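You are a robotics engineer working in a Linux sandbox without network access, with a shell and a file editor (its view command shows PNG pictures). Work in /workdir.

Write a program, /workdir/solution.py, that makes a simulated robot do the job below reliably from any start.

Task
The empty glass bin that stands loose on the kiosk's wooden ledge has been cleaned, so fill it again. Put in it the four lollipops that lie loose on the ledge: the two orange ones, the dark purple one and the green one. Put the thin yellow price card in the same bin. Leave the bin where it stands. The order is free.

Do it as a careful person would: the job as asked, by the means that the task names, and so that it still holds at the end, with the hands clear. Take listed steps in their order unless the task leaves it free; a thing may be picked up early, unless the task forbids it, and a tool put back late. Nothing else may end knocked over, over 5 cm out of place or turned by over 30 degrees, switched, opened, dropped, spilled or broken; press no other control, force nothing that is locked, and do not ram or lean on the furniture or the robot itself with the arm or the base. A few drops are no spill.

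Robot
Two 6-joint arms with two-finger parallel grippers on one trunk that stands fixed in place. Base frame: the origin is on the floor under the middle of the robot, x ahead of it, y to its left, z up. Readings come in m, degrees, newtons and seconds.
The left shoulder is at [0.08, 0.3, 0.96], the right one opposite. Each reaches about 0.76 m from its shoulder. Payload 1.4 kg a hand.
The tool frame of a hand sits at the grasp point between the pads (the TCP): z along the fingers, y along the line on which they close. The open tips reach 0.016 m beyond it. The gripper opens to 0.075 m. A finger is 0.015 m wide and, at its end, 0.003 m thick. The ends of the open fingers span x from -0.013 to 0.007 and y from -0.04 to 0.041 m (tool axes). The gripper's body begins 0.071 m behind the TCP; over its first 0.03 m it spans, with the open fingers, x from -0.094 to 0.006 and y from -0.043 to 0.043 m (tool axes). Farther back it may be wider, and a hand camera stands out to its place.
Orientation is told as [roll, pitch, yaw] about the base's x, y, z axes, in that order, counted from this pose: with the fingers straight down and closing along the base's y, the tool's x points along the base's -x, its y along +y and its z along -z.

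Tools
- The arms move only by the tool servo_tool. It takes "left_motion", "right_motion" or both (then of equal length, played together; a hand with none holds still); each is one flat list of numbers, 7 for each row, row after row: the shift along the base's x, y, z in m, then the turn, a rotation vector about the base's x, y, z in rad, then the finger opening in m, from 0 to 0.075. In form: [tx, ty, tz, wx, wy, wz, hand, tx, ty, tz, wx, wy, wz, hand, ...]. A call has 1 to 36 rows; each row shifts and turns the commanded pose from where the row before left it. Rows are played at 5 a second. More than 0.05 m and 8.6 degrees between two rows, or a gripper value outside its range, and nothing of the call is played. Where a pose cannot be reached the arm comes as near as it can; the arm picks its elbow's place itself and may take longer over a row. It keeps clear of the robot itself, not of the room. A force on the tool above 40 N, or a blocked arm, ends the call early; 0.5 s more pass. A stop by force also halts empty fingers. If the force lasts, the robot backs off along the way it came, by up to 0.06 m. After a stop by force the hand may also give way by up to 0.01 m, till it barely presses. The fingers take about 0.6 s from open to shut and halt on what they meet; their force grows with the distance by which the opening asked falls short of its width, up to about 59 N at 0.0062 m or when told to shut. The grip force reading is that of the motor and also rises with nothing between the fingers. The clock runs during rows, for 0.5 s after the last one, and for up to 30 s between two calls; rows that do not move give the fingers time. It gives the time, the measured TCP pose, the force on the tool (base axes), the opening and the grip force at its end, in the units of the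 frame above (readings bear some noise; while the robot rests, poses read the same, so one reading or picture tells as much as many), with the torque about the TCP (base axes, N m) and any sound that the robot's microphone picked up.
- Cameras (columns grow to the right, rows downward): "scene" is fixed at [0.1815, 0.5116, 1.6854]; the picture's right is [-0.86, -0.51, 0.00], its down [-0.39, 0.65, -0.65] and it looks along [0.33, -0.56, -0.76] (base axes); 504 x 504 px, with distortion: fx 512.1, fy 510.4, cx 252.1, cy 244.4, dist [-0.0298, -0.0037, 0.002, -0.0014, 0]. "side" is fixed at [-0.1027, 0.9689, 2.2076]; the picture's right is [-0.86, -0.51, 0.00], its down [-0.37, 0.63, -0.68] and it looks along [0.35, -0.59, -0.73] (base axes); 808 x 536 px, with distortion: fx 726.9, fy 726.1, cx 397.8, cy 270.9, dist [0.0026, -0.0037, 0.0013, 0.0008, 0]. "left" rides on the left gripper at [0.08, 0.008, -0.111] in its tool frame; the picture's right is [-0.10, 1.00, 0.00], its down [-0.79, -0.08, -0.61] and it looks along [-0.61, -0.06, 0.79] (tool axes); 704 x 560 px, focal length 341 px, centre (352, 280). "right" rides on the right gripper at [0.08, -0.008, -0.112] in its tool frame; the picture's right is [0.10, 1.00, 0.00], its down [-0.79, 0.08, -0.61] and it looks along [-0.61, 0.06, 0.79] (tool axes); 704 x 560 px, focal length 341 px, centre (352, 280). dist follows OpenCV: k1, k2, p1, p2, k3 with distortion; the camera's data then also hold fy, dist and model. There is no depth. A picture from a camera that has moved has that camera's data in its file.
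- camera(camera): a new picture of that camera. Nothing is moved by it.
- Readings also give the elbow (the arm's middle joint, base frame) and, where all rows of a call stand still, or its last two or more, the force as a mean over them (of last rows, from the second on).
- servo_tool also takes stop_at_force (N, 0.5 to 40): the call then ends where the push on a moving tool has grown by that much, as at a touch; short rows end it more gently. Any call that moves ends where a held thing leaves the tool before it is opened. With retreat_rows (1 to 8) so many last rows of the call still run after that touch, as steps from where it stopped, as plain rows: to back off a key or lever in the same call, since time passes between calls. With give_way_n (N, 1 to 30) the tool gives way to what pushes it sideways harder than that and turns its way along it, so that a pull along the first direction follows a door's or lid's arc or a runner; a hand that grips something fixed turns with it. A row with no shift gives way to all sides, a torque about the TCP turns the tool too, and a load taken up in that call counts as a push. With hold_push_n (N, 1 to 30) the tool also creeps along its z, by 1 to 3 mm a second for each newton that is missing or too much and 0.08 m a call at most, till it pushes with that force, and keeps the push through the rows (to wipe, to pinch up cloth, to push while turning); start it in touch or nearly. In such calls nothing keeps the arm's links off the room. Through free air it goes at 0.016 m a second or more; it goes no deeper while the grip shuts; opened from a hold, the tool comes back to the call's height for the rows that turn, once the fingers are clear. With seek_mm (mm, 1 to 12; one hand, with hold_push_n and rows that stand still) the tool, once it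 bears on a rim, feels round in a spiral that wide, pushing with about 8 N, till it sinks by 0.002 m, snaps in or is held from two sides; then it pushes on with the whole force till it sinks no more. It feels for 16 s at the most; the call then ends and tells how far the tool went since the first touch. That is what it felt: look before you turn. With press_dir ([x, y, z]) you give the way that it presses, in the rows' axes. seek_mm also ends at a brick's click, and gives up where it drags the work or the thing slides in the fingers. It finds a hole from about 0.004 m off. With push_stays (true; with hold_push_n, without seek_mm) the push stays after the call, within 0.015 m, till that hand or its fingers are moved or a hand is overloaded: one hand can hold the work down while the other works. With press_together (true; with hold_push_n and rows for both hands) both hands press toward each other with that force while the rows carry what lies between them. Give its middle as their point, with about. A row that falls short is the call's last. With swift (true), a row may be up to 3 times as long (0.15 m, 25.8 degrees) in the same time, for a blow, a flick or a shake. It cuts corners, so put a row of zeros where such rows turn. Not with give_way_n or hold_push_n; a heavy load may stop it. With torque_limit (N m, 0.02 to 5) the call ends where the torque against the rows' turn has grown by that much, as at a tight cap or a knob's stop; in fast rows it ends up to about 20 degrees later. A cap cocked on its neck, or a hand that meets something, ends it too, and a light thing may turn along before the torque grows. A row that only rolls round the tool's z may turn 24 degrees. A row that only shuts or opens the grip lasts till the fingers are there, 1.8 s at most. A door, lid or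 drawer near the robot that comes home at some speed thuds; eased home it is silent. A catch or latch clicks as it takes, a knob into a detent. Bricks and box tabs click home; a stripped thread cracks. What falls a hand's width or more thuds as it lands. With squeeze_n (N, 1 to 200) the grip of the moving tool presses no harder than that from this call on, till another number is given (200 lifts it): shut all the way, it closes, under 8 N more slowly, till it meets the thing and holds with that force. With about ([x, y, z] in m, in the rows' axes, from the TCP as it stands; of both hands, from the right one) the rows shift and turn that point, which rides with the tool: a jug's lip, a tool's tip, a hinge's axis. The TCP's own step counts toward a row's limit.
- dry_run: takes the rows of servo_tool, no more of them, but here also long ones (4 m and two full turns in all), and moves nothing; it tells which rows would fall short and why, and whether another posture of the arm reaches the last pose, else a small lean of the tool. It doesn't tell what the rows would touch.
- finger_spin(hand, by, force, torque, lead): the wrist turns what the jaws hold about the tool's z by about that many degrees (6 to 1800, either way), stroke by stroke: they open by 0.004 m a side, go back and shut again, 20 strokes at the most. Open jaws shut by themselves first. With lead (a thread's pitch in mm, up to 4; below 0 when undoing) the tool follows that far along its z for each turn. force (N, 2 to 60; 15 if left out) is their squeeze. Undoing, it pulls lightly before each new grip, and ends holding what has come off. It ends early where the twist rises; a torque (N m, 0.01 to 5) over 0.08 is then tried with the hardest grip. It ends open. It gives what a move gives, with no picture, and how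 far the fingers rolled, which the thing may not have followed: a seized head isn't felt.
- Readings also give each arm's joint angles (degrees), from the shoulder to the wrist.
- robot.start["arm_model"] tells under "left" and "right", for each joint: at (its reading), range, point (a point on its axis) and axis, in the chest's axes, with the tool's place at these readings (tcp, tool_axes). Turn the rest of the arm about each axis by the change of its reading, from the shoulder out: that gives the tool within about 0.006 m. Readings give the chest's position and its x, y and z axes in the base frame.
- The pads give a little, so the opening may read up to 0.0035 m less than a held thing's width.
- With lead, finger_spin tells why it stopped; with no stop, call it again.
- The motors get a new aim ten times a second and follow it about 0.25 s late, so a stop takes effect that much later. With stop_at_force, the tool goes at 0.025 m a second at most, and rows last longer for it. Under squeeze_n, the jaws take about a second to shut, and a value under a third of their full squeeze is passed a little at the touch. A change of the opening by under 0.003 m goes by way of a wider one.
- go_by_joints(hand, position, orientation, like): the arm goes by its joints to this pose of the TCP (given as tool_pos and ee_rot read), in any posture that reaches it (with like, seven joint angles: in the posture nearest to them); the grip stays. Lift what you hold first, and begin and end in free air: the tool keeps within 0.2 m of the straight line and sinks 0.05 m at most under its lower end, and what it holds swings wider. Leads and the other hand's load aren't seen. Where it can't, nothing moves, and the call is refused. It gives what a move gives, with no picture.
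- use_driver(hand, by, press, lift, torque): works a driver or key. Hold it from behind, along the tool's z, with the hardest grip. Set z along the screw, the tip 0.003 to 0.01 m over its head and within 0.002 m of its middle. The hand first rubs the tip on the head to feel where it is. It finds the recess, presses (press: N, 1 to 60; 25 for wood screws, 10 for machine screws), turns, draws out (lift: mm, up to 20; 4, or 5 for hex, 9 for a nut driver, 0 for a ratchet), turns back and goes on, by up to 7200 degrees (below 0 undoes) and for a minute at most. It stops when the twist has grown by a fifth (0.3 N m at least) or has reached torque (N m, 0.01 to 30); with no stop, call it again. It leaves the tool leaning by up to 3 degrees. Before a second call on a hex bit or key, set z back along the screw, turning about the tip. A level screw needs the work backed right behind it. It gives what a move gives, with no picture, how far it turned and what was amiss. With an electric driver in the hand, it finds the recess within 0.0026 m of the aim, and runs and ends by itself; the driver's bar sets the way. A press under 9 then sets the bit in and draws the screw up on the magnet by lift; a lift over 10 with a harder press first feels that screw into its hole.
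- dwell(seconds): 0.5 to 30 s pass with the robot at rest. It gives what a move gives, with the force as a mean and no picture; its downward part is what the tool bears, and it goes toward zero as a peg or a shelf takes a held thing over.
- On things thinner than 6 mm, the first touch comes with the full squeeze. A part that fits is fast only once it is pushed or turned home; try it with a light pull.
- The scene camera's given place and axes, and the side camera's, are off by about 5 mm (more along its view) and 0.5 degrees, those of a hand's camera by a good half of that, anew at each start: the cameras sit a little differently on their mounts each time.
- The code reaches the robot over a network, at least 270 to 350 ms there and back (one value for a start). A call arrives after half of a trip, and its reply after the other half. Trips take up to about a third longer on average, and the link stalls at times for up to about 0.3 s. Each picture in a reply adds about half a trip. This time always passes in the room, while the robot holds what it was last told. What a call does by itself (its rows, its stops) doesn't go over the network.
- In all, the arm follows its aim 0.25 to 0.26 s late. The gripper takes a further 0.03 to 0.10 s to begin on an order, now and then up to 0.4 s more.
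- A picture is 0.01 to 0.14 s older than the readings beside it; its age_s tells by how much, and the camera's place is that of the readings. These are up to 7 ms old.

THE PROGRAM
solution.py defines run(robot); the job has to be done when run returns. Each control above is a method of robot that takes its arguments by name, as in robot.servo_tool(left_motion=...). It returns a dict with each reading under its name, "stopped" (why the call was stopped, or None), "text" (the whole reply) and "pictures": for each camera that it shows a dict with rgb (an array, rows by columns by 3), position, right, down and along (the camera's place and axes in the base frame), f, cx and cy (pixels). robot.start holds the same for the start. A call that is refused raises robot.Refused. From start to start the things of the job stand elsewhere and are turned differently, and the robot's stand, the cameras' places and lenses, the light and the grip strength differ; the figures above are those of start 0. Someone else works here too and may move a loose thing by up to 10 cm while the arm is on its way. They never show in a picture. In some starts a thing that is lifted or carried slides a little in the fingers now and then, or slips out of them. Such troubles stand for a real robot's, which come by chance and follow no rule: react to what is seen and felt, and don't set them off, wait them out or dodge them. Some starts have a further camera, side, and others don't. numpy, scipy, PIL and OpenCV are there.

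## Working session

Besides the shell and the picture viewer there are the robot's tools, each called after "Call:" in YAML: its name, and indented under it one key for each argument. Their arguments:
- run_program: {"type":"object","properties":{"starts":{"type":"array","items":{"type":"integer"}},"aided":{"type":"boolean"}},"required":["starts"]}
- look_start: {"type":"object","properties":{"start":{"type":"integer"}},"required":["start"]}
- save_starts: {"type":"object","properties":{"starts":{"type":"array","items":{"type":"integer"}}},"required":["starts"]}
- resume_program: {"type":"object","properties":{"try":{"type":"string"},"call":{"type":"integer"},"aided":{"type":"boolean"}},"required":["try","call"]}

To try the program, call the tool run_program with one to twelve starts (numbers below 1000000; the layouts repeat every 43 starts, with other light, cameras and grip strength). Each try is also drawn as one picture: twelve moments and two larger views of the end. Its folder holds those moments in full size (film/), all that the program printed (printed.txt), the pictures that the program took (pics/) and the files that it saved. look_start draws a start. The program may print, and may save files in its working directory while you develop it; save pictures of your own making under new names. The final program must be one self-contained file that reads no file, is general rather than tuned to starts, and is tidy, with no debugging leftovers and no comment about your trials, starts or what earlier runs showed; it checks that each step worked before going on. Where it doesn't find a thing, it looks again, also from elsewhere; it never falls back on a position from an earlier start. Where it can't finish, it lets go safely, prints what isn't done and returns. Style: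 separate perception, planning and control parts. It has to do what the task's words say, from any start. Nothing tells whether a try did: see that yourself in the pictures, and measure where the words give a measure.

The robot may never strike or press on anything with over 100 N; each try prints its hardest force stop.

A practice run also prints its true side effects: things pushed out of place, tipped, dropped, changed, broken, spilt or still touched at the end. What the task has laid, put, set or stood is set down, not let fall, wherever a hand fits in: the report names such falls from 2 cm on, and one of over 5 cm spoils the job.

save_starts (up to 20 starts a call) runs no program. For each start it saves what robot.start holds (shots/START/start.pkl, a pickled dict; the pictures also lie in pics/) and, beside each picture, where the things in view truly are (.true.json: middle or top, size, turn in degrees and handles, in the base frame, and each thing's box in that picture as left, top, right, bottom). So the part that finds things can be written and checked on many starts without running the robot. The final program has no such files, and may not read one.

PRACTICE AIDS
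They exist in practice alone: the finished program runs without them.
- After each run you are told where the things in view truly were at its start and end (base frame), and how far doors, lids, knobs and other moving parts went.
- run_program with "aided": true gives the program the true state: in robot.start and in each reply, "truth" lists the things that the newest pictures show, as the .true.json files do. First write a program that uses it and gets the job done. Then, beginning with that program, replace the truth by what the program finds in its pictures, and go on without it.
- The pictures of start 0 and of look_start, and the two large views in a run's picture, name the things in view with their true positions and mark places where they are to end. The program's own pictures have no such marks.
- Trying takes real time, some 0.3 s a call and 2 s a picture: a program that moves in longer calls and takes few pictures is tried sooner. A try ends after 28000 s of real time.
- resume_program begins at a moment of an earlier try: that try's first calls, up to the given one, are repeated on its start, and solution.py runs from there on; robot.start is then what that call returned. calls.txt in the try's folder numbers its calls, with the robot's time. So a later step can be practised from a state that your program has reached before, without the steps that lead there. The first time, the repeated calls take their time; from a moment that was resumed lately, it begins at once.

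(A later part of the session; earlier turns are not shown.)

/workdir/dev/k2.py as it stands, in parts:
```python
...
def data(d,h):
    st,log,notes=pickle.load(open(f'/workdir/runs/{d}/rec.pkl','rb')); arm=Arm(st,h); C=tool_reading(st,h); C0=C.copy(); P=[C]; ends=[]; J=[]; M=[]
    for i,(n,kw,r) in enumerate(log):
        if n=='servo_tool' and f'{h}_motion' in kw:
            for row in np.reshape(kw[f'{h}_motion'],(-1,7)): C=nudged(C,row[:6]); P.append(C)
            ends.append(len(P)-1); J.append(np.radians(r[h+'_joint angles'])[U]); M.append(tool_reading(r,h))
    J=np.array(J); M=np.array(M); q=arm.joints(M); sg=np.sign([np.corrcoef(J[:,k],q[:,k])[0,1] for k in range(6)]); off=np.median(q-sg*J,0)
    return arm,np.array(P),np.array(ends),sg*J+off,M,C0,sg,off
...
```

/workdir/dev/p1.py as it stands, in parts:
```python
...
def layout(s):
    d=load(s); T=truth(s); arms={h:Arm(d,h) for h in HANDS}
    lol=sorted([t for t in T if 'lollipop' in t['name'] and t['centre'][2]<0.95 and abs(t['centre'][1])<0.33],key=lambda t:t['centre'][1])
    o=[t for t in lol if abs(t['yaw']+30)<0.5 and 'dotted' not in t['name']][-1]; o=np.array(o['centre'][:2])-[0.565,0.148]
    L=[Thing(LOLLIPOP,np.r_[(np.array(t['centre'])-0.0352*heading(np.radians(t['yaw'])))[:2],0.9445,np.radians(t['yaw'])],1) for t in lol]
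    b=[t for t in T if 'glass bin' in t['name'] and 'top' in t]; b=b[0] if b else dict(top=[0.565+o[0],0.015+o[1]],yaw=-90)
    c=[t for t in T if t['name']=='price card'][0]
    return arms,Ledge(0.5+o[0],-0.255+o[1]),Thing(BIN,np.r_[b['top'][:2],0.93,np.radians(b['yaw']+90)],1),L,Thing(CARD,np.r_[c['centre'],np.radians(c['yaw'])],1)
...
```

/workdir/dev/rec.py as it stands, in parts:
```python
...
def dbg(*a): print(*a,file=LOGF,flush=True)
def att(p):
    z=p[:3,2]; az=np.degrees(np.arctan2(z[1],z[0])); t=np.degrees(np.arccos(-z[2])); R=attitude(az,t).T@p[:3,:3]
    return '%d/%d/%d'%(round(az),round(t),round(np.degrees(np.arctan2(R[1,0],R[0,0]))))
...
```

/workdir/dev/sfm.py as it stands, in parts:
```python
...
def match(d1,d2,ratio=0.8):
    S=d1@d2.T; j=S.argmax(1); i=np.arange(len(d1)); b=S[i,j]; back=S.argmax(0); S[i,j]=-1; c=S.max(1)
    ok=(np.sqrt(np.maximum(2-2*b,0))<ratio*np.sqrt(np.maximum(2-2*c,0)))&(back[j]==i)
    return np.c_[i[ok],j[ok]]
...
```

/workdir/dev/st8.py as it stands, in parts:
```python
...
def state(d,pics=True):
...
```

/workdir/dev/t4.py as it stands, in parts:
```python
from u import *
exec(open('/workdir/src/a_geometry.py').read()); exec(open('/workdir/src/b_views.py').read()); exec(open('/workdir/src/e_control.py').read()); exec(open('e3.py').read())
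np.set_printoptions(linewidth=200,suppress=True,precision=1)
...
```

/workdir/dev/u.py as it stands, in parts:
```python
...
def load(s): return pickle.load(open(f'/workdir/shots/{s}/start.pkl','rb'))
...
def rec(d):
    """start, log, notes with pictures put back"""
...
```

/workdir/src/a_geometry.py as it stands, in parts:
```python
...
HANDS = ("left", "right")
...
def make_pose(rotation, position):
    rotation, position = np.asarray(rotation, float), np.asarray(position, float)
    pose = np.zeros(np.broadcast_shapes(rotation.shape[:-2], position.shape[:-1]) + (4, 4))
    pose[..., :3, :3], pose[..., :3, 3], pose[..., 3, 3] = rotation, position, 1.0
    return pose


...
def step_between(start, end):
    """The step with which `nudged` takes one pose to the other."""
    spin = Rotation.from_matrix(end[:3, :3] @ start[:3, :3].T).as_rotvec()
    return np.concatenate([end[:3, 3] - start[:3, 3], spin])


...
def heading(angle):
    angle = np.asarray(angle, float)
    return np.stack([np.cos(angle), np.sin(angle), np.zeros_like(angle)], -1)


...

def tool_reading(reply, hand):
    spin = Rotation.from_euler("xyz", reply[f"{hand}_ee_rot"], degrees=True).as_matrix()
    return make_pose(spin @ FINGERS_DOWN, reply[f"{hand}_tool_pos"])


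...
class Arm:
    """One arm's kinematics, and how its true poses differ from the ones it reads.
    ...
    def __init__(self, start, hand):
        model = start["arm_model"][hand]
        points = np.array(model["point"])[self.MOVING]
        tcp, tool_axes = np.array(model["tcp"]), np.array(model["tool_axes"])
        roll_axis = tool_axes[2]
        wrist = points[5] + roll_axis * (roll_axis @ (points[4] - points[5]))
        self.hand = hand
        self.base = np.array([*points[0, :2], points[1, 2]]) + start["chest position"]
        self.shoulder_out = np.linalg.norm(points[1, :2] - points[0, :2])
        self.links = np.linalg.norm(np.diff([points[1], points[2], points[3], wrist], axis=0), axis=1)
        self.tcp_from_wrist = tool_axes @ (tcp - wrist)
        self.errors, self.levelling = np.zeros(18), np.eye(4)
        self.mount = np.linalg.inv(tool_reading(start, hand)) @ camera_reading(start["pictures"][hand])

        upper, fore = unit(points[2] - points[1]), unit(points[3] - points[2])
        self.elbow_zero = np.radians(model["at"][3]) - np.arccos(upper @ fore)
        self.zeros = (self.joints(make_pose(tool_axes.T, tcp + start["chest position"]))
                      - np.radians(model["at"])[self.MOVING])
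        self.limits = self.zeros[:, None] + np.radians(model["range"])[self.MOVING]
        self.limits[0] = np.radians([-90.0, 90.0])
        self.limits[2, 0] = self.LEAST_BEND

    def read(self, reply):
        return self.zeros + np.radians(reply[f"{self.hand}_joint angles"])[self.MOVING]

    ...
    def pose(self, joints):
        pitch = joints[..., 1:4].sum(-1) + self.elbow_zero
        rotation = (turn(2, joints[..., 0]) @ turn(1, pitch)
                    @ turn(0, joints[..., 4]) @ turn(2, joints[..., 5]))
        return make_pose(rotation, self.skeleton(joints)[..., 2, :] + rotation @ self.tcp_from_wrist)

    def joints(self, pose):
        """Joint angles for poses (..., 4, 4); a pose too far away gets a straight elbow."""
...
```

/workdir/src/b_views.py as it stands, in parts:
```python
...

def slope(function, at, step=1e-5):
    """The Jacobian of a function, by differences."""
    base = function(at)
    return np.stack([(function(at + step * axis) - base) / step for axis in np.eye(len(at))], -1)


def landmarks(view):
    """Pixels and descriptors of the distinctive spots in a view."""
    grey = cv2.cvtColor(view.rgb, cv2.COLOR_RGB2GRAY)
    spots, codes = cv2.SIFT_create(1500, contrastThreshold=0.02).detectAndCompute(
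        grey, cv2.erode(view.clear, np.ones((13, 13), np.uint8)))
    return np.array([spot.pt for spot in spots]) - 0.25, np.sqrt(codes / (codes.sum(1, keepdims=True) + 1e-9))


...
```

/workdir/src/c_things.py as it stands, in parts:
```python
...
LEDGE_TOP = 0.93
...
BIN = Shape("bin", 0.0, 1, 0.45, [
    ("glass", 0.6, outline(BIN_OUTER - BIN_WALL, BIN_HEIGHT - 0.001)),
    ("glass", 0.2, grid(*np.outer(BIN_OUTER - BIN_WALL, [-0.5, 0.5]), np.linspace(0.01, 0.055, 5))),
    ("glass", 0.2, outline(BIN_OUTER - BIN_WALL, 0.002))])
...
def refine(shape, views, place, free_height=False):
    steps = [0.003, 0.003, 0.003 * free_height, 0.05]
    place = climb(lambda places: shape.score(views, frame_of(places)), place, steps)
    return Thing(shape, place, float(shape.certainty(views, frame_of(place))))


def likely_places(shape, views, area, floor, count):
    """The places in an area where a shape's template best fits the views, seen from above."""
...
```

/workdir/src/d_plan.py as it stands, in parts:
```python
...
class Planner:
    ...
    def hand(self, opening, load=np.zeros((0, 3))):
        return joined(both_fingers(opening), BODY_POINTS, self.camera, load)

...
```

```bash
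cd /workdir/dev; cat k1.py | head -40; cat > k3.py <<'E'
exec(open('k2.py').read().split("if __name__=='__main__'")[0])
for d in ['008_start%d'%s for s in (1,5,8,28)]:
  for h in HANDS:
    st,log,notes=pickle.load(open(f'/workdir/runs/{d}/rec.pkl','rb'))
    arm,P,ends,q,M,C0,sg,off=data(d,h)
    W=np.array([np.r_[r[h+'_contact_force'],r[h+'_moment']] for n,kw,r in log if n=='servo_tool' and f'{h}_motion' in kw])
    q=np.array([arm.read(r) for n,kw,r in log if n=='servo_tool' and f'{h}_motion' in kw])
    tau=np.array([slope(lambda j:step_between(arm.pose(qq),arm.pose(j)),qq).T@w for qq,w in zip(q,W)])
    def res(x):
        Q=arm.joints(make_pose(P[ends,:3,:3]@Rotation.from_rotvec(x[3:6]).as_matrix(),P[ends,:3,3]+x[:3]))
        return np.degrees(Q-q)-(tau*x[6:12]+x[12:18])
    r=least_squares(lambda x:np.r_[res(x).ravel(),x[:6]*30],np.zeros(18),loss='soft_l1',f_scale=0.1)
    e=res(r.x); raw=e+tau*r.x[6:12]
    print(d[4:],h[0],len(q),'k',r.x[6:12],'off',r.x[12:],'res',1.48*np.median(np.abs(e),0),'raw',raw.std(0))
E
OMP_NUM_THREADS=1 python k3.py
```

```text
from u import *
src()
np.set_printoptions(linewidth=220,suppress=True,precision=2)
def series(d,h,C0=None):
    st,log,notes=pickle.load(open(f'/workdir/runs/{d}/rec.pkl','rb')); arm=Arm(st,h)
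    C=tool_reading(st,h) if C0 is None else C0; out=[]
    for i,(n,kw,r) in enumerate(log):
        if n=='servo_tool' and f'{h}_motion' in kw:
            rows=np.reshape(kw[f'{h}_motion'],(-1,7)); P=[C]
            for row in rows: C=nudged(C,row[:6]); P.append(C)
            out.append((i+1,arm.joints(np.array(P)),arm.joints(tool_reading(r,h)),C,tool_reading(r,h)))
    return arm,out
if __name__=='__main__':
    arm,out=series(sys.argv[1],sys.argv[2])
    for i,Q,q,C,M in out[int(sys.argv[3]):int(sys.argv[4])]:
        print(i,len(Q)-1,'dq',np.degrees(Q[-1]-Q[0]),'last',np.degrees(Q[-1]-Q[-2]),'lag',np.degrees(Q[-1]-q),((C-M)[:3,3]*1e3).round(0))
start1 l 57 k [-5.87  0.16 -0.15 -0.04  0.39  2.05] off [-30.25  -0.44  -0.01   0.39  -1.1   -1.02] res [22.16  0.61  0.58  0.54 14.93 77.27] raw [23.62  0.63  0.79  0.56 19.24 97.35]
start1 r 63 k [-0.22 -0.01 -0.23  0.   -0.34 -0.21] off [ 0.14 -0.09 -0.06  0.05  0.06  0.79] res [0.2  0.7  0.66 0.53 0.26 0.28] raw [0.23 0.63 0.9  0.56 0.28 0.28]
start5 l 71 k [-0.16  0.23 -0.3   0.18  1.31 60.84] off [-38.81   0.18  -0.65   0.71  -0.38  -0.7 ] res [14.22  0.6   0.51  0.41 23.11 80.58] raw [ 17.61   0.67   0.83   0.52  27.59 102.05]
start5 r 63 k [-0.08  0.15 -0.11 -0.01 -0.66 -0.21] off [ 0.22 -0.26 -0.11  0.14  0.03 -0.02] res [0.16 0.68 0.51 0.5  0.36 0.39] raw [0.2  0.57 0.6  0.47 0.36 0.37]
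start8 l 70 k [ 0.22  0.11 -0.14 -0.02  0.14  0.59] off [-43.19  -0.03   0.19  -0.21  -6.39 -15.58] res [25.18  0.69  0.59  0.36 18.82 31.21] raw [21.56  0.59  0.61  0.4  30.46 91.24]
start8 r 64 k [-0.07  0.18 -0.2   0.03 -0.29 -0.51] off [ 0.11  0.   -0.03  0.11  0.07  0.23] res [0.2  0.74 0.39 0.44 0.28 0.29] raw [0.19 0.68 0.64 0.47 0.25 0.29]
start28 l 72 k [  2.59   0.13  -0.14  -0.05  -0.03 -12.72] off [-45.86   0.16  -0.05   0.   -20.64  -8.45] res [21.45  0.63  0.4   0.44 20.62 24.43] raw [23.2   0.63  0.53  0.45 18.4  89.58]
start28 r 65 k [ 0.02  0.1  -0.14  0.03 -0.02 -0.62] off [ 0.08 -0.04  0.07 -0.01 -0.    0.52] res [0.22 0.82 0.44 0.33 0.46 0.3 ] raw [0.19 0.66 0.61 0.48 0.34 0.3 ]
```

```bash
cd /workdir/dev; cat > k4.py <<'E'
exec(open('k2.py').read().split("if __name__=='__main__'")[0])
d='008_start28'
st,log,notes=pickle.load(open(f'/workdir/runs/{d}/rec.pkl','rb'))
for h in HANDS:
    arm,P,ends,q,M,C0,sg,off=data(d,h); print(h,sg,np.degrees(off),np.degrees(arm.zeros)); m=st['arm_model'][h]; print(np.array(m['axis']),m['range'],m['at'])
    W=np.array([np.r_[r[h+'_contact_force'],r[h+'_moment']] for n,kw,r in log if n=='servo_tool' and f'{h}_motion' in kw])
    tau=np.array([slope(lambda j:step_between(arm.pose(qq),arm.pose(j)),qq).T@w for qq,w in zip(q,W)])
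    Q=arm.joints(P[ends]); lag=np.degrees(Q-q)
    print(np.corrcoef(lag.T,tau.T)[:6,6:])
for i in range(10,45): print(lag[i],tau[i],W[i])
E
OMP_NUM_THREADS=1 python k4.py
```

```text
left [-1.  1.  1.  1. -1. -1.] [  0.02  -0.02 -13.78   0.04  90.01   0.01] [ -0.49   0.02 -13.78   0.   -90.72   0.56]
[[ 0.    0.   -1.  ]
 [ 0.    1.    0.  ]
 [ 0.    0.    0.  ]
 [ 0.    1.    0.  ]
 [ 0.    1.    0.  ]
 [ 1.   -0.   -0.  ]
 [ 0.   -0.01  1.  ]] [[-148.0, 173.0], [-88.0, 118.0], [0.0, 0.0], [2.0, 175.0], [-88.0, 88.0], [2.0, 178.0], [-118.0, 118.0]] [0.25, 26.66, 0.0, 93.05, 60.34, 90.36, -0.28]
[[-0.29  0.03 -0.03 -0.08  0.22 -0.13]
 [ 0.43  0.18  0.46  0.51 -0.47  0.29]
 [-0.21 -0.29 -0.33 -0.31  0.21 -0.02]
 [-0.25 -0.03 -0.15 -0.17  0.2  -0.26]
 [-0.2  -0.01 -0.09 -0.1   0.08 -0.19]
 [-0.15  0.15  0.03 -0.    0.11 -0.36]]
right [1. 1. 1. 1. 1. 1.] [  0.02   0.01 -13.78   0.03 -89.99  -0.01] [  0.01   0.01 -13.78  -0.   -90.     0.01]
[[ 0.    0.    1.  ]
 [-0.    1.    0.  ]
 [ 0.    0.    0.  ]
 [-0.    1.    0.  ]
 [-0.    1.    0.  ]
 [-1.   -0.   -0.01]
 [ 0.01 -0.01 -1.  ]] [[-148.0, 173.0], [-88.0, 118.0], [0.0, 0.0], [2.0, 175.0], [-88.0, 88.0], [2.0, 178.0], [-118.0, 118.0]] [0.14, 26.62, 0.0, 93.26, 59.73, 90.31, -0.33]
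[[ 0.08  0.35  0.44  0.46 -0.21 -0.19]
 [ 0.18  0.18  0.42  0.47 -0.31  0.2 ]
 [ 0.02 -0.46 -0.53 -0.49  0.11 -0.12]
 [-0.13  0.31  0.29  0.24  0.02  0.04]
 [-0.09 -0.02  0.01  0.01 -0.04 -0.37]
 [ 0.14 -0.    0.04  0.05 -0.1  -0.32]]
[ 0.43  0.83 -0.91  0.31  0.57  0.57] [ 0.02  2.52  3.79  3.28  0.07 -0.63] [-11.3   -1.1   -7.3   -0.01  -0.02   0.07]
[ 0.33  1.06 -1.22  0.46 -0.12 -0.33] [ 0.28  0.5   1.48  1.69 -0.06 -0.3 ] [-6.6  -1.   -2.2  -0.01  0.01 -0.01]
[ 0.05  0.52 -1.44  0.93  0.24 -0.19] [-0.64 -1.52 -2.66 -2.52  0.13  0.53] [ 9.3   2.7   4.7   0.02  0.1  -0.06]
[ 0.09  0.06 -1.15  0.67 -0.25 -0.15] [-0.45 -0.03 -0.44 -0.58  0.1  -0.07] [ 2.5   0.2   0.4   0.06 -0.03  0.  ]
[-0.14  0.02 -0.06  0.23  0.27  0.21] [ 0.12  0.95  1.94  1.98 -0.14  0.4 ] [-7.6  -2.   -3.7   0.08 -0.1  -0.03]
[-0.05 -0.49 -0.21 -0.03  0.12 -0.02] [-0.21 -0.48 -0.84 -0.77  0.03 -0.14] [ 2.9  -0.1   1.5   0.07  0.02  0.04]
[-0.14 -0.54  0.29  0.04  0.29  0.52] [ 0.13 -0.52 -1.6  -0.93 -0.04 -0.09] [4.1  0.2  3.7  0.03 0.05 0.09]
[ 0.02  0.51  0.28 -0.43 -0.51  0.28] [-0.2  -0.83  0.12  0.19 -0.   -0.04] [-3.3  -1.2   1.2  -0.04  0.05  0.02]
[ 0.14  0.46  0.12  0.2  -0.36  0.06] [-0.07 -0.78 -1.73 -0.87  0.08  0.01] [ 4.    0.8   2.4  -0.04  0.11  0.  ]
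[ 0.38  0.94 -0.63 -0.29  0.54  0.35] [-0.12 -0.47  1.01  0.6  -0.11 -0.04] [-6.   -1.8   0.9  -0.03  0.04  0.06]
[ 0.4   0.95 -0.92 -0.07  0.61  0.41] [-0.08  0.1   1.3   0.73 -0.06 -0.04] [-5.4  -1.5   0.   -0.05  0.07  0.01]
[ 0.29  0.7  -0.58  0.04  0.47  0.42] [ 0.2   0.59  2.3   1.18 -0.2  -0.06] [-8.6  -1.9  -1.1  -0.02 -0.08  0.04]
[ 0.26  0.48 -0.16  0.21  0.37  0.42] [-0.14 -0.3   0.1   0.06  0.   -0.01] [-1.4  -0.6   0.5   0.    0.    0.01]
[ 0.16  0.48 -0.16  0.11  0.07  0.22] [-0.11 -0.62 -0.31 -0.12 -0.01 -0.03] [-0.6  -0.4   1.1  -0.03  0.03  0.04]
[-0.04 -0.62  0.2   0.32 -0.26 -0.45] [-0.31  0.05 -1.26 -0.77  0.2   0.  ] [ 5.1   0.7   0.5   0.02 -0.05 -0.04]
[ 0.25  1.41 -2.17  1.47 -0.5  -0.41] [ 0.3   1.45  2.6   2.02 -0.29  0.25] [-8.8  -3.   -3.8   0.   -0.04 -0.08]
[ 0.2   1.34 -2.01  0.92 -0.48 -0.16] [ 0.9   1.04  2.01  1.68 -0.45  0.26] [-7.6  -1.6  -2.7   0.    0.02 -0.02]
[ 0.14  0.89 -1.21 -0.42  0.07  0.7 ] [ 1.59  1.97  3.71  3.27 -1.    0.49] [-15.6   -4.7   -3.8    0.     0.08   0.05]
[ 0.07  0.22 -0.34 -0.24  0.61  0.28] [-0.51 -1.79 -1.28 -0.56 -0.06 -0.09] [ 1.1  -0.6   3.   -0.02  0.06  0.15]
[ 0.13 -0.34 -0.25  0.06  0.57 -0.09] [-1.13 -0.55 -1.3  -1.17  0.47 -0.19] [6.4  1.   1.2  0.01 0.04 0.04]
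[ 0.06 -0.85 -0.01 -0.32  0.45 -0.41] [-1.13 -0.74 -2.04 -1.88  0.63 -0.18] [10.3   2.9   1.8   0.05  0.13  0.  ]
[ 0.06 -0.75  0.09 -0.22  0.15 -0.01] [-0.18  0.64  0.33  0.06  0.11 -0.03] [ 0.7   0.   -1.    0.    0.    0.01]
[-0.19 -1.16  0.91  0.08 -0.37 -0.23] [-0.96 -0.37 -1.45 -1.41  0.56 -0.19] [ 7.1   1.5   1.5   0.02 -0.03 -0.09]
[ 0.26 -0.08 -0.83  0.45  0.37  0.32] [-0.12  2.38  3.65  3.3   0.04 -0.58] [-11.    -4.8   -6.8    0.05  -0.05   0.02]
[ 0.15  0.49 -0.91  0.54 -0.03 -0.38] [-0.55  1.82  2.95  2.93  0.11  0.5 ] [-9.7  -5.4  -5.8   0.03 -0.1   0.03]
[-0.14 -0.68  0.68  0.01  0.32  0.46] [ 0.51 -0.36 -1.3  -0.9  -0.31 -0.01] [ 3.5   1.7   2.4   0.04 -0.04  0.08]
[ 0.27  0.86 -0.99  0.29 -0.43 -0.26] [-0.13  0.62  0.94  0.72  0.05  0.14] [-2.1  -0.6  -1.7  -0.07  0.05 -0.04]
[-0.22  0.67 -0.2  -0.08  0.42  0.49] [-0.26 -1.56 -1.66 -1.14  0.11 -0.06] [ 3.7   0.1   3.7  -0.03  0.05  0.03]
[-0.3  -1.01  0.23 -0.16  0.15  0.27] [ 0.09 -1.61 -3.34 -2.63 -0.06 -0.03] [10.6   1.8   3.2   0.    0.09  0.08]
[-0.15 -1.29  0.05 -0.09 -0.17  0.07] [ 0.1   1.26  0.57 -0.1  -0.04 -0.06] [ 1.3   0.3  -2.6  -0.03 -0.07  0.06]
[-0.19 -1.34  0.1  -0.1  -0.38 -0.17] [ 0.34  1.64  2.39  1.6  -0.09 -0.01] [-6.1  -0.4  -3.5  -0.02 -0.11  0.01]
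[-0.09 -0.21  0.44  0.14 -0.52 -0.06] [ 0.36 -1.94 -3.15 -2.12 -0.09  0.02] [ 8.    2.    3.9  -0.04  0.1   0.01]
[ 0.18 -0.27  0.37  0.9  -0.14  0.29] [ 0.13 -0.49 -1.26 -0.93  0.02 -0.04] [ 3.8   0.9   1.   -0.09  0.01  0.01]
[ 0.13 -0.27 -0.89  0.76 -0.17  0.26] [-0.4   1.07  1.37  0.77  0.16 -0.09] [-2.5  -1.3  -2.5  -0.04 -0.1   0.03]
[ 0.14  0.99 -1.24  0.8   0.07  0.52] [-0.95  2.26  3.97  3.26  0.3  -0.17] [-11.4   -4.    -6.8   -0.02  -0.09   0.04]
```

```bash
cd /workdir/dev; cat > p4.py <<'E'
exec(open('p1.py').read().split("if __name__")[0])
for s in range(43):
    try: arms,ledge,b,L,card=layout(s)
    except Exception as e: print(s,'ERR',e); continue
    f=lambda t:'(%3d %4d %4d)'%((t.place[0]-ledge.front)*1e3,(t.place[1]-ledge.right_end)*1e3,(np.degrees(t.place[3])+180)%360-180)
    print('%2d'%s,'%.3f %.3f'%(ledge.front,ledge.right_end),'B',f(b),'C',f(card),*map(f,L))
E
OMP_NUM_THREADS=1 python p4.py
```

```text
 0 0.500 -0.305 B ( 64  270    0) C ( 45   70  -90) (159  165  -93) ( 34  420  -30) (150  470  -60) ( 49  455  -15)
 1 0.500 -0.255 B ( 67  266 -180) C ( 45   70  -90) (129  133 -104) (169  433  -80) ( 34  420  -30) ( 49  455  -15)
 2 0.450 -0.255 B ( 64  270    0) C ( 31   74  -98) (106  104  -74) (119  391   -2) ( 34  420  -30) ( 49  455  -15)
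 3 0.500 -0.255 B ( 64  270    0) C ( 82   55 -178) ( 93  167  -17) ( 34  420  -30) ( 49  455  -15) (125  455    0)
 4 0.450 -0.305 B ( 86  258   18) C ( 44   70  -90) (154   99  140) ( 34  420  -30) (180  475  -95) ( 49  455  -15)
 5 0.500 -0.255 B ( 87  258   85) C ( 45   70  -90) (104   98  -79) ( 34  420  -30) ( 49  455  -15) (125  474  -17)
 6 0.500 -0.255 B (126  289 -179) C ( 45   70  -90) ( 22  180  -16) ( 34  420  -30) ( 49  455  -15) (125  455    0)
 7 0.450 -0.205 B ( 64  270    0) C ( 47   83   90) (133   98  108) (127  409  -30) ( 34  420  -30) ( 49  455  -15)
 8 0.550 -0.255 B ( 83  253  162) C ( 41   89   86) (125   98  -74) ( 34  420  -30) ( 49  455  -15) ( 99  477   16)
 9 0.500 -0.255 B ( 79  268  -15) C ( 80   64  164) (165  158  -88) ( 34  420  -30) ( 49  455  -15) (125  455    0)
10 0.500 -0.255 B ( 60  274 -180) C ( 35  134  -77) (122   36  172) ( 34  420  -30) ( 49  455  -15) (125  455    0)
11 0.500 -0.255 B ( 67  248  177) C ( 45   70  -90) (101  120  -11) ( 34  420  -30) (130  444  -25) ( 49  455  -15)
12 0.550 -0.205 B ( 64  270    0) C ( 61   59   11) (109  152  160) ( 34  420  -30) (179  390   96) ( 49  455  -15)
13 0.500 -0.255 B ( 64  270    0) C ( 45   70  -90) ( 79  171  -16) ( 34  420  -30) ( 49  455  -15) (125  455    0)
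14 0.450 -0.255 B ( 64  270    0) C ( 44   70  -90) (124  148  -80) ( 34  420  -30) ( 49  455  -15) (125  455    0)
15 0.500 -0.255 B ( 64  270    0) C ( 37  113  100) (124  127  -65) ( 34  420  -30) ( 49  455  -15) (125  455    0)
16 0.500 -0.255 B (109  277  177) C ( 45   70  -90) (106  108  -82) ( 34  420  -30) ( 49  455  -15) (121  501    8)
17 0.500 -0.255 B ( 81  251  170) C ( 42   95  -86) (126  106 -104) ( 34  420  -30) ( 49  455  -15) (125  455    0)
18 0.500 -0.255 B ( 64  270    0) C ( 37   87  102) (163  126  -94) (158  416  -75) ( 34  420  -30) ( 49  455  -15)
19 0.500 -0.255 B ( 93  268   -3) C ( 45   70  -90) (164   74  149) (131  416  -35) ( 34  420  -30) ( 49  455  -15)
20 0.450 -0.305 B ( 82  249    5) C ( 44   70  -90) (144  140 -119) ( 34  420  -30) (124  400    8) ( 49  455  -15)
21 0.500 -0.255 B ( 93  258  174) C ( 28  122   95) (109  138  -90) ( 34  420  -30) ( 49  455  -15) (125  455    0)
22 0.550 -0.205 B ( 90  250  -94) C ( 73   66  178) ( 57  138   -2) ( 34  420  -30) (132  391   43) ( 49  455  -15)
23 0.500 -0.205 B ( 92  281 -176) C ( 45   69  -90) (138   71   86) ( 34  420  -30) ( 49  455  -15) (123  482   22)
24 0.450 -0.305 B ( 64  270    0) C ( 44   70  -90) (129  177 -100) ( 34  420  -30) ( 49  455  -15) (125  454    0)
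25 0.550 -0.305 B ( 62  287 -179) C ( 44   70  -90) (121  139  173) ( 34  420  -30) ( 49  455  -15) (118  465   -3)
26 0.550 -0.205 B ( 64  270    0) C ( 39   79  -96) ( 72  160   13) (159  384  -69) ( 34  420  -30) ( 49  455  -15)
27 0.450 -0.255 B ( 70  281    7) C ( 44   70  -90) (146  130  -94) ( 34  420  -30) ( 49  455  -15) (125  455    0)
28 0.550 -0.305 B (103  251  179) C ( 35   89   83) (122  156  -84) ( 34  420  -30) ( 49  455  -15) (125  456   -9)
29 0.500 -0.255 B ( 62  257   -9) C ( 33   92 -102) (113  151  -41) ( 34  420  -30) ( 49  455  -15) (125  455    0)
30 0.450 -0.305 B ( 64  270    0) C ( 44   70  -90) (162  132 -131) ( 34  420  -30) ( 49  455  -15) (125  454    0)
31 0.550 -0.255 B ( 77  263   -3) C ( 47   78 -178) ( 57  148   18) (122  394   12) ( 34  420  -30) ( 49  455  -15)
32 0.450 -0.255 B ( 69  275  179) C ( 44   70  -90) (137   47  107) ( 34  420  -30) (171  397   94) ( 49  455  -15)
33 0.500 -0.205 B ( 78  271   91) C ( 45   69  -90) (136   68   73) ( 34  420  -30) ( 49  455  -15) (118  455    2)
34 0.550 -0.305 B ( 91  238   -7) C ( 44   70  -90) (109  138  -90) ( 34  420  -30) ( 49  455  -15) (125  454    0)
35 0.500 -0.255 B ( 83  236   84) C ( 45   70  -90) (143   57  116) ( 34  420  -30) ( 49  455  -15) (123  460   28)
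36 0.500 -0.255 B ( 83  263 -167) C ( 45   70  -90) ( 71  138    9) ( 34  420  -30) ( 49  455  -15) (125  455    0)
37 0.450 -0.305 B ( 73  260  -95) C ( 44   70  -90) (102   76   74) ( 34  420  -30) (122  413  -12) ( 49  455  -15)
38 0.500 -0.255 B ( 64  270    0) C ( 35   87 -108) (148   47  120) ( 34  420  -30) ( 49  455  -15) (125  455    0)
39 0.500 -0.305 B ( 58  263   80) C ( 45   70  -90) (152   99 -103) ( 34  420  -30) (169  461  -83) ( 49  455  -15)
40 0.450 -0.255 B ( 76  266  172) C ( 44   70  -90) (160   41  108) ( 34  420  -30) (165  440  -76) ( 49  455  -15)
41 0.450 -0.305 B ( 65  265  -10) C ( 44   70  -90) (164   54   85) ( 34  420  -30) ( 49  455  -15) (125  454    0)
42 0.450 -0.255 B ( 90  261    4) C ( 44   70  -90) (164  106  123) ( 34  420  -30) ( 49  455  -15) (158  415   68)
```

```bash
cd /workdir; python - <<'E'
import re
p='src/a_geometry.py'; s=open(p).read()
old=s[s.index("        self.zeros = (self.joints(make_pose(tool_axes.T"):s.index("        self.limits[0] =")]
new='''        given = make_pose(tool_axes.T, tcp + start["chest position"])
        axes = slope(lambda joints: step_between(given, self.pose(joints))[3:], self.joints(given)).T
        self.senses = np.sign((axes * np.array(model["axis"])[self.MOVING]).sum(1))
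        self.zeros = self.joints(given) - self.senses * np.radians(model["at"])[self.MOVING]
        self.limits = np.sort((self.zeros + self.senses * np.radians(model["range"])[self.MOVING].T).T)
'''
s=s.replace(old,new).replace('return self.zeros + np.radians(reply','return self.zeros + self.senses * np.radians(reply')
s=s.replace('''def tool_reading(''','''def slope(function, at, step=1e-5):
    """The Jacobian of a function, by differences."""
    base = function(at)
    return np.stack([(function(at + step * axis) - base) / step for axis in np.eye(len(at))], -1)


def tool_reading(''')
open(p,'w').write(s)
p='src/b_views.py'; s=open(p).read()
s=s[:s.index("def slope(")]+s[s.index("def landmarks("):]
open(p,'w').write(s)
E
cd dev; cat > b1.py <<'E'
exec(open('st8.py').read())
for s in map(int,sys.argv[1:]):
    d=f'008_start{s}'; st,log,notes,arms,sp,V=state(d)
    last=[r for n,kw,r in log if n=='servo_tool'][-1]
    print(s,[ (np.degrees(a.read(last)-a.joints(tool_reading(last,h)))).round(2) for h,a in arms.items()])
    for l in open(f'/workdir/runs/{d}/dbg.txt'):
        m=re.match(r'\[c\d+ p(\d+)\] refine bin 1',l)
        if m:
            v=V[int(m.group(1))-1]; b=refine(BIN,[v],sp.bin.place)
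            alt=[refine(BIN,[v],p) for p in likely_places(BIN,[v],sp.ledge.area,LEDGE_TOP,5)]
            rng=np.random.default_rng(1); fake=[]
            for k in range(12):
                q=sp.bin.place+np.r_[rng.uniform(0.025,0.1)*heading(rng.uniform(0,6.28)),0]; t=refine(BIN,[v],q)
                if np.linalg.norm(t.position-b.position)>0.015 and np.linalg.norm(t.position-q[:3])<0.012: fake.append(t.certainty)
            print('  p',m.group(1),v.arm.hand[0],att(v.tool),'%.2f'%b.certainty,((b.place-sp.bin.place)*1e3).round(0)[:2],'alt',['%.2f/%d'%(t.certainty,np.linalg.norm(t.position-b.position)*1e3) for t in alt],'fake',np.sort(fake)[::-1].round(2)[:5])
E
(OMP_NUM_THREADS=1 python b1.py 1 5 6 > /tmp/o1 & OMP_NUM_THREADS=1 python b1.py 8 28 37 9 >/tmp/o2; wait; cat /tmp/o1 /tmp/o2)
```

```text
1 [array([-0.01,  0.01, -0.07,  0.08, -0.09,  0.  ]), array([-0.03,  0.05, -0.08,  0.02,  0.02, -0.03])]
  p 16 r 5/85/85 0.00 [0. 0.] alt ['0.19/261', '0.21/253', '0.21/243', '0.20/240', '0.14/222'] fake [0. 0. 0. 0. 0.]
  p 31 l -3/36/-2 0.71 [0. 0.] alt ['0.70/0', '0.38/146', '0.41/134', '0.39/125', '0.43/26'] fake [0.36 0.29 0.29 0.2  0.18]
  p 36 l -31/33/-28 0.68 [-0. -2.] alt ['0.68/0', '0.31/29', '0.43/30', '0.32/19', '0.24/49'] fake [0.34 0.32 0.31 0.22 0.19]
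  p 41 r 78/55/-28 0.34 [-4.  4.] alt ['0.34/46', '0.34/61', '0.34/0', '0.34/41', '0.31/101'] fake [0.21 0.2  0.17 0.16 0.16]
5 [array([ 0.1 , -0.03,  0.06, -0.02, -0.03,  0.06]), array([ 0.01, -0.05,  0.11, -0.07, -0.01, -0.02])]
  p 16 r 7/84/86 0.14 [ 2. -4.] alt ['0.16/246', '0.15/226', '0.16/239', '0.13/206', '0.15/179'] fake [0.35 0.23 0.1  0.04 0.  ]
  p 31 l -51/37/36 0.60 [-1. -7.] alt ['0.60/0', '0.54/29', '0.43/51', '0.38/99', '0.30/87'] fake [0.42 0.31 0.3  0.25 0.2 ]
  p 36 l -57/45/7 0.52 [ 0. -5.] alt ['0.46/28', '0.52/0', '0.27/243', '0.26/113', '0.20/81'] fake [0.35 0.35 0.32 0.28 0.24]
  p 41 r 16/58/10 0.41 [ 1. -1.] alt ['0.41/0', '0.35/155', '0.17/207', '0.28/31', '0.21/159'] fake [0.24 0.18 0.14 0.12 0.12]
  p 46 l -61/45/14 0.43 [ 1. -2.] alt ['0.54/23', '0.39/221', '0.55/6', '0.42/194', '0.45/73'] fake [0.4  0.31 0.29 0.25 0.2 ]
6 [array([-0.06,  0.07, -0.09,  0.07,  0.07,  0.08]), array([ 0.09, -0.05,  0.07, -0.  ,  0.03,  0.08])]
  p 16 r 2/88/88 0.00 [0. 0.] alt ['0.18/284', '0.20/275', '0.21/279', '0.15/281', '0.12/240'] fake [0. 0. 0. 0. 0.]
  p 32 l -9/44/-6 0.70 [-1. -1.] alt ['0.70/0', '0.32/23', '0.41/115', '0.44/26', '0.42/27'] fake [0.26 0.24 0.23 0.21 0.2 ]
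  p 37 l -23/41/-20 0.71 [ 0. -1.] alt ['0.71/0', '0.46/27', '0.46/27', '0.25/206', '0.33/58'] fake [0.33 0.28 0.26 0.22 0.19]
  p 42 l -3/43/-5 0.62 [ 1. -1.] alt ['0.62/0', '0.49/27', '0.33/104', '0.34/83', '0.32/86'] fake [0.31 0.28 0.27 0.25 0.24]
8 [array([-0.04,  0.  ,  0.04,  0.01,  0.03, -0.02]), array([-0.  , -0.03,  0.12,  0.01, -0.03, -0.03])]
  p 16 r 5/86/89 0.07 [-10. -20.] alt ['0.19/201', '0.20/222', '0.22/229', '0.23/242', '0.22/218'] fake [0.04 0.04 0.   0.   0.  ]
  p 31 l -26/44/-5 0.44 [ 4. -1.] alt ['0.30/233', '0.27/201', '0.44/0', '0.28/102', '0.28/265'] fake [0.2  0.19 0.19 0.17 0.17]
  p 36 l -2/51/4 0.31 [ 5. -5.] alt ['0.29/191', '0.27/217', '0.27/208', '0.27/153', '0.29/6'] fake [0.22 0.2  0.18 0.16 0.15]
  p 41 l -19/49/4 0.43 [ 6. -1.] alt ['0.59/222', '0.42/261', '0.32/238', '0.30/226', '0.31/214'] fake [0.24 0.22 0.2  0.2  0.2 ]
  p 46 r 56/60/9 0.28 [-1.  8.] alt ['0.28/0', '0.27/49', '0.23/36', '0.30/89', '0.22/122'] fake [0.16 0.14 0.13 0.12 0.12]
28 [array([-0.02,  0.05,  0.03, -0.08, -0.03, -0.01]), array([ 0.05,  0.07, -0.04, -0.02,  0.06,  0.02])]
  p 16 r 5/83/86 0.30 [-9. -2.] alt ['0.22/214', '0.26/247', '0.22/221', '0.20/231', '0.17/187'] fake [0.14 0.06 0.05 0.   0.  ]
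  p 31 l -16/61/-7 0.27 [-1. -3.] alt ['0.29/198', '0.57/243', '0.31/149', '0.30/160', '0.28/215'] fake [0.17 0.16 0.16 0.14 0.1 ]
  p 36 l -18/62/-8 0.28 [-0. -3.] alt ['0.30/175', '0.56/242', '0.29/179', '0.27/197', '0.36/209'] fake [0.16 0.15 0.14 0.12 0.12]
  p 41 r 57/61/4 0.19 [ 0. -2.] alt ['0.35/89', '0.36/115', '0.28/172', '0.31/87', '0.28/144'] fake [0.26 0.18 0.17 0.17 0.16]
  p 46 l -21/62/-9 0.33 [-1. -3.] alt ['0.33/203', '0.35/234', '0.29/200', '0.30/225', '0.53/240'] fake [0.17 0.17 0.13 0.13 0.11]
37 [array([ 0.03,  0.02, -0.09,  0.1 , -0.1 , -0.03]), array([-0.02,  0.06, -0.05,  0.04,  0.01,  0.01])]
  p 16 r 4/84/90 0.45 [ 1. -2.] alt ['0.19/226', '0.24/172', '0.22/192', '0.37/261', '0.19/231'] fake [0.4  0.2  0.14 0.05 0.  ]
  p 31 l -62/36/20 0.68 [ 0. -3.] alt ['0.68/0', '0.38/200', '0.35/222', '0.34/232', '0.41/185'] fake [0.36 0.34 0.32 0.3  0.25]
  p 36 l -56/34/-34 0.68 [ 1. -3.] alt ['0.68/0', '0.37/242', '0.32/255', '0.30/227', '0.31/189'] fake [0.45 0.29 0.26 0.25 0.24]
  p 41 r 45/28/-39 0.75 [2. 0.] alt ['0.74/0', '0.51/26', '0.33/35', '0.36/57', '0.34/51'] fake [0.33 0.32 0.29 0.21 0.2 ]
  p 46 l -59/37/28 0.69 [ 0. -3.] alt ['0.69/0', '0.41/224', '0.34/105', '0.51/27', '0.35/238'] fake [0.41 0.41 0.41 0.39 0.35]
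9 [array([ 0.01, -0.03, -0.05,  0.04,  0.  ,  0.  ]), array([ 0.01, -0.06, -0.  , -0.03, -0.01, -0.01])]
  p 16 r 7/84/86 0.02 [ 3. -3.] alt ['0.20/246', '0.15/249', '0.17/252', '0.18/244', '0.14/243'] fake [0.04 0.01 0.01 0.01 0.  ]
  p 31 l -19/38/-1 0.76 [-1. -1.] alt ['0.76/0', '0.47/27', '0.30/184', '0.22/205', '0.27/216'] fake [0.46 0.39 0.33 0.22 0.19]
  p 36 l -7/38/5 0.76 [1. 0.] alt ['0.76/0', '0.50/28', '0.24/219', '0.30/138', '0.31/122'] fake [0.46 0.41 0.35 0.35 0.33]
  p 41 l -4/41/8 0.74 [-0. -1.] alt ['0.74/0', '0.50/27', '0.41/115', '0.36/79', '0.36/107'] fake [0.4  0.39 0.34 0.31 0.3 ]
  p 46 r 68/55/-12 0.42 [-4.  3.] alt ['0.29/92', '0.42/0', '0.27/93', '0.18/156', '0.22/226'] fake [0.19 0.19 0.18 0.17 0.17]
```

```bash
cd /workdir/dev; cat > k5.py <<'E'
exec(open('st8.py').read())
for d in sorted(glob.glob('/workdir/runs/008*')):
    st,log,notes=pickle.load(open(d+'/rec.pkl','rb'))
    for h in HANDS:
        a=Arm(st,h); R=[r for n,kw,r in log if n=='servo_tool' and h+'_motion' in kw]
        q=np.array([a.read(r) for r in R]); M=np.array([tool_reading(r,h) for r in R]); k=a.joints(M)
        i=np.abs(q-k).max(1).argmax()
        print(d[-7:],h[0],np.degrees(np.abs(q-k).max(0)).round(1),np.degrees(q[i]).round(0),'read mm',((a.pose(q)-M)[:,:3,3]*1e3).std(0).round(2),'ik',np.abs((a.pose(k)-M)[:,:3,3]*1e3).max().round(2))
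print(R[-1]['right_joint angles'],R[-1]['right_tool_pos'],R[-1]['right_ee_rot'])
E
OMP_NUM_THREADS=1 python k5.py
```

```text
_start1 l [0.1 0.2 0.3 0.2 0.1 0.1] [-25.  40.  25.  76.  -5. -97.] read mm [0.17 0.26 0.31] ik 0.0
_start1 r [0.1 0.7 1.4 0.8 0.1 0.1] [ 27.  46.  11.  84.   7. 102.] read mm [0.2  0.27 0.33] ik 0.0
start10 l [0.1 0.2 0.2 0.2 0.1 0.1] [-19.  26.  33.  77. -11. -17.] read mm [0.16 0.24 0.32] ik 0.0
start10 r [0.1 0.2 0.4 0.2 0.1 0.1] [ 24.  41.  23.  74.   5. 105.] read mm [0.17 0.31 0.33] ik 0.0
start12 l [0.1 0.1 0.3 0.2 0.1 0.1] [-5. 36. 32. 76.  5. 99.] read mm [0.15 0.27 0.25] ik 0.0
start12 r [0.1 0.2 0.3 0.2 0.1 0.1] [35. 29. 32. 72.  3.  4.] read mm [0.14 0.28 0.33] ik 0.0
_start2 l [0.1 0.1 0.2 0.2 0.1 0.1] [-19.  25.  35.  76. -10. -16.] read mm [0.18 0.27 0.27] ik 0.0
_start2 r [0.1 0.1 0.1 0.1 0.1 0.1] [ 23. -49. 152. -21.  18.  87.] read mm [0.22 0.33 0.32] ik 0.0
start22 l [0.1 0.2 0.3 0.2 0.1 0.1] [-19.  40.  25.  75.   9. 104.] read mm [0.21 0.29 0.37] ik 0.0
start22 r [0.1 0.1 0.1 0.1 0.1 0.1] [ 23. -49. 152. -21.  18.  87.] read mm [0.22 0.24 0.23] ik 0.0
start28 l [0.1 0.2 0.3 0.3 0.1 0.1] [-37.  46.  34.  28. -19. -16.] read mm [0.18 0.28 0.33] ik 0.0
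start28 r [0.1 0.2 0.4 0.4 0.1 0.4] [ 21.  39.  29.  65.  10. 102.] read mm [0.2  0.31 0.41] ik 0.0
start37 l [0.1 0.3 0.5 0.3 0.1 0.2] [-29.  43.  26.  64.  19.  50.] read mm [0.21 0.25 0.32] ik 0.0
start37 r [0.1 0.2 0.3 0.6 0.1 0.4] [ 50.  34. 128. -84.  82. -93.] read mm [0.21 0.25 0.29] ik 0.0
_start4 l [0.1 0.2 0.5 0.3 0.1 0.1] [-43.  50.  23.  58. -24. -44.] read mm [0.21 0.27 0.35] ik 0.0
_start4 r [0.1 0.1 0.3 0.7 0.1 0.4] [ 58.  34. 127. -80.  84. -88.] read mm [0.19 0.25 0.27] ik 0.0
_start5 l [0.1 0.3 0.6 0.4 0.2 0.1] [ -26.   42.   18.   76.   -4. -102.] read mm [0.19 0.32 0.35] ik 0.0
_start5 r [0.1 0.2 0.5 0.4 0.2 0.1] [15. 52. 25. 57.  2.  7.] read mm [0.2  0.33 0.3 ] ik 0.0
_start6 l [0.1 0.3 0.6 0.3 0.1 0.1] [ -23.   43.   19.   74.   -8. -101.] read mm [0.18 0.27 0.32] ik 0.0
_start6 r [0.2 0.2 0.3 0.5 0.1 0.4] [ 47.  12. 122. -48.  80.  94.] read mm [0.18 0.29 0.3 ] ik 0.0
_start8 l [0.1 0.2 0.5 0.4 0.1 0.1] [-25.  40.  25.  71.   7. 101.] read mm [0.17 0.29 0.4 ] ik 0.0
_start8 r [0.1 0.2 0.4 0.2 0.1 0.1] [  29.   42.   26.   69.   -6. -103.] read mm [0.2  0.32 0.38] ik 0.0
_start9 l [0.1 0.2 0.5 0.3 0.1 0.1] [-30.  49.  30.  53.  -4. -12.] read mm [0.16 0.24 0.32] ik 0.0
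_start9 r [0.1 0.2 0.5 0.3 0.1 0.1] [  35.   46.   10.   85.   -4. -102.] read mm [0.19 0.28 0.37] ik 0.0
[1.5, -0.4, 0.0, 90.8, 81.1, 92.9, -2.0] [0.3157, -0.3032, 1.0381] [-3.2, -8.3, 3.5]
```

```bash
cd /workdir; cat dev/x1.py; ls runs/010_start5; cat runs/010_start5/dbg.txt | cut -c1-220 | head -70; cat runs/010_start5/printed.txt | cut -c1-220 | head -60
```

```text
def main(robot):
    job=restored(robot); rig=job.rig; h='right'
    def trial(att_,opening,depth,stride,off,stroke,tip=0,n=1,**kw):
        c=true_card(rig.reply); ax=attitude(*att_); P=make_pose(ax,c[:3]+[-0.006+off,0.01,0]-ax@[0.0,tip*opening/2,0.016])
        P=shifted(P,(0.931-lowest(P,both_fingers(opening) if not tip else finger_points(FINGER_EDGES,opening,tip)))*UP)
        rig.move(h,shifted(P,0.025*UP),opening=opening); rig.move(h,shifted(P,0.008*UP),stride=0.006); rig.settle(h,shifted(P,0.006*UP),within=0.002,tries=2)
        if kw: rig.play(h,np.zeros((8,6)),**kw)
        else: rig.move(h,shifted(P,-depth*UP),stride=0.006)
        print(att_,opening,depth,stride,off,kw.get('hold_push_n'),'dz',((rig.pose(h)-P)[2,3]*1e3).round(1),end=' ')
        for k in range(n):
            p0=rig.pose(h); c0=true_card(rig.reply)
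            rig.move(h,shifted(p0,[stroke,0,0]),stride=stride,**kw); p1=rig.pose(h); c1=true_card(rig.reply)
            print('| tool',((p1-p0)[:3,3]*1e3).round(0),'card',((c1-c0)*[1e3,1e3,1e3,57]).round(0)[[0,1,3]],rig.reply['right_contact_force'][2],end=' ')
        rig.move(h,shifted(p1,0.03*UP),stride=0.01); print('->',true_card(rig.reply)[0])
    robot.camera(camera='scene')
    hp=lambda f: dict(hold_push_n=f,press_dir=[0,0,-1])
    trial((0,28,0),0.0,0.015,0.002,-0.01,0.015,n=3)
    trial((0,28,0),0.0,0.015,0.002,0.02,-0.015,n=3)
    trial((0,28,0),0.0,0.0,0.002,-0.01,0.015,n=2,**hp(3))
    trial((0,28,0),0.0,0.0,0.002,0.02,-0.015,n=2,**hp(3))
    trial((0,28,0),0.0,0.0,0.002,-0.01,0.015,n=2,**hp(10))
    trial((0,28,0),0.0,0.0,0.002,0.02,-0.015,n=2,**hp(10))
    trial((0,28,0),0.0,0.015,0.002,-0.01,0.03)
    trial((0,28,0),0.04,0.012,0.003,0.05,-0.015,n=3)
calls.txt
dbg.txt
film
film.png
pics
printed.txt
rec.pkl
solution.py
[c4 p1] settle [-0.6 -0.1  0.6] [ 0.1 -0.   0.1] F [0.7, 0.3, -0.3]
[c13 p1] settle [-0.  -0.2 -1. ] [-0.   0.1  0. ] F [8.6, 2.5, 2.1]
[c21 p1] settle [-0.6  0.6 -1.2] [ 0.1 -0.4 -0.3] F [8.9, 1.9, 2.7]
[c28 p1] settle [-1.5 -0.4  1. ] [-0.1 -0.   0.2] F [-3.0, -0.6, 0.0]
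[c35 p1] settle [-1.1  1.5  0.6] [ 0.1  0.3 -0.1] F [4.9, 1.6, 0.6]
[c43 p1] settle [-27.4  -8.6  -7.8] [-0.2 -0.6 -0.1] F [-3.7, -0.1, 7.9]
[c49 p1] settle [-0.2 -0.9 -0.7] [-0.1  0.5 -0.2] F [-0.8, -0.1, -1.3]
[c56 p1] settle [-50.2 -12.4  -7.6] [ 0.1 -1.1 -0. ] F [-3.7, -0.2, 6.3]
cpu 2
(0, 28, 0) 0.0 0.015 0.002 -0.01 None dz 0.4 | tool [12.  2. -0.] card [9. 2. 0.] 0.6 | tool [16. -0.  0.] card [10. -1.  0.] -1.2 | tool [15.  0.  0.] card [10.  1.  0.] -0.1 -> 0.577
(0, 28, 0) 0.0 0.015 0.002 0.02 None dz 0.6 | tool [-4.  1.  0.] card [-2. -1.  0.] 3.9 | tool [-15.  -1.   0.] card [-9. -1.  0.] 2.9 | tool [-15.   0.  -0.] card [-10.   0.   0.] 3.0 -> 0.555
(0, 28, 0) 0.0 0.0 0.002 -0.01 3 dz 0.8 | tool [14.  2. -1.] card [12.  3.  0.] 3.9 | tool [19.  2. -1.] card [18.  2.  0.] 4.1 -> 0.587
(0, 28, 0) 0.0 0.0 0.002 0.02 3 dz 0.4 | tool [-2.  2.  0.] card [0. 0. 0.] 4.1 | tool [-8. -1. -1.] card [-7.  0.  0.] 4.8 -> 0.576
(0, 28, 0) 0.0 0.0 0.002 -0.01 10 dz 0.2 | tool [17.  3. -2.] card [18.  4.  0.] 8.3 | tool [22.  3. -1.] card [23.  3.  0.] 10.1 -> 0.62
(0, 28, 0) 0.0 0.0 0.002 0.02 10 dz -2.0 | tool [-0.  0. -0.] card [1. 0. 0.] 10.3 | tool [-1.  1. -0.] card [ 0. -1.  0.] 10.1 -> 0.615
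(0, 28, 0) 0.0 0.015 0.002 -0.01 None dz 0.5 | tool [11. -1. -1.] card [8. 1. 0.] 3.2 -> 0.619
(0, 28, 0) 0.04 0.012 0.003 0.05 None dz -2.6 | tool [0. 1. 0.] card [1. 0. 0.] 12.2 | tool [-1.  2. -0.] card [1. 0. 0.] 11.7 | tool [-2.  1. -1.] card [0. 0. 0.] 9.8 -> 0.618
```

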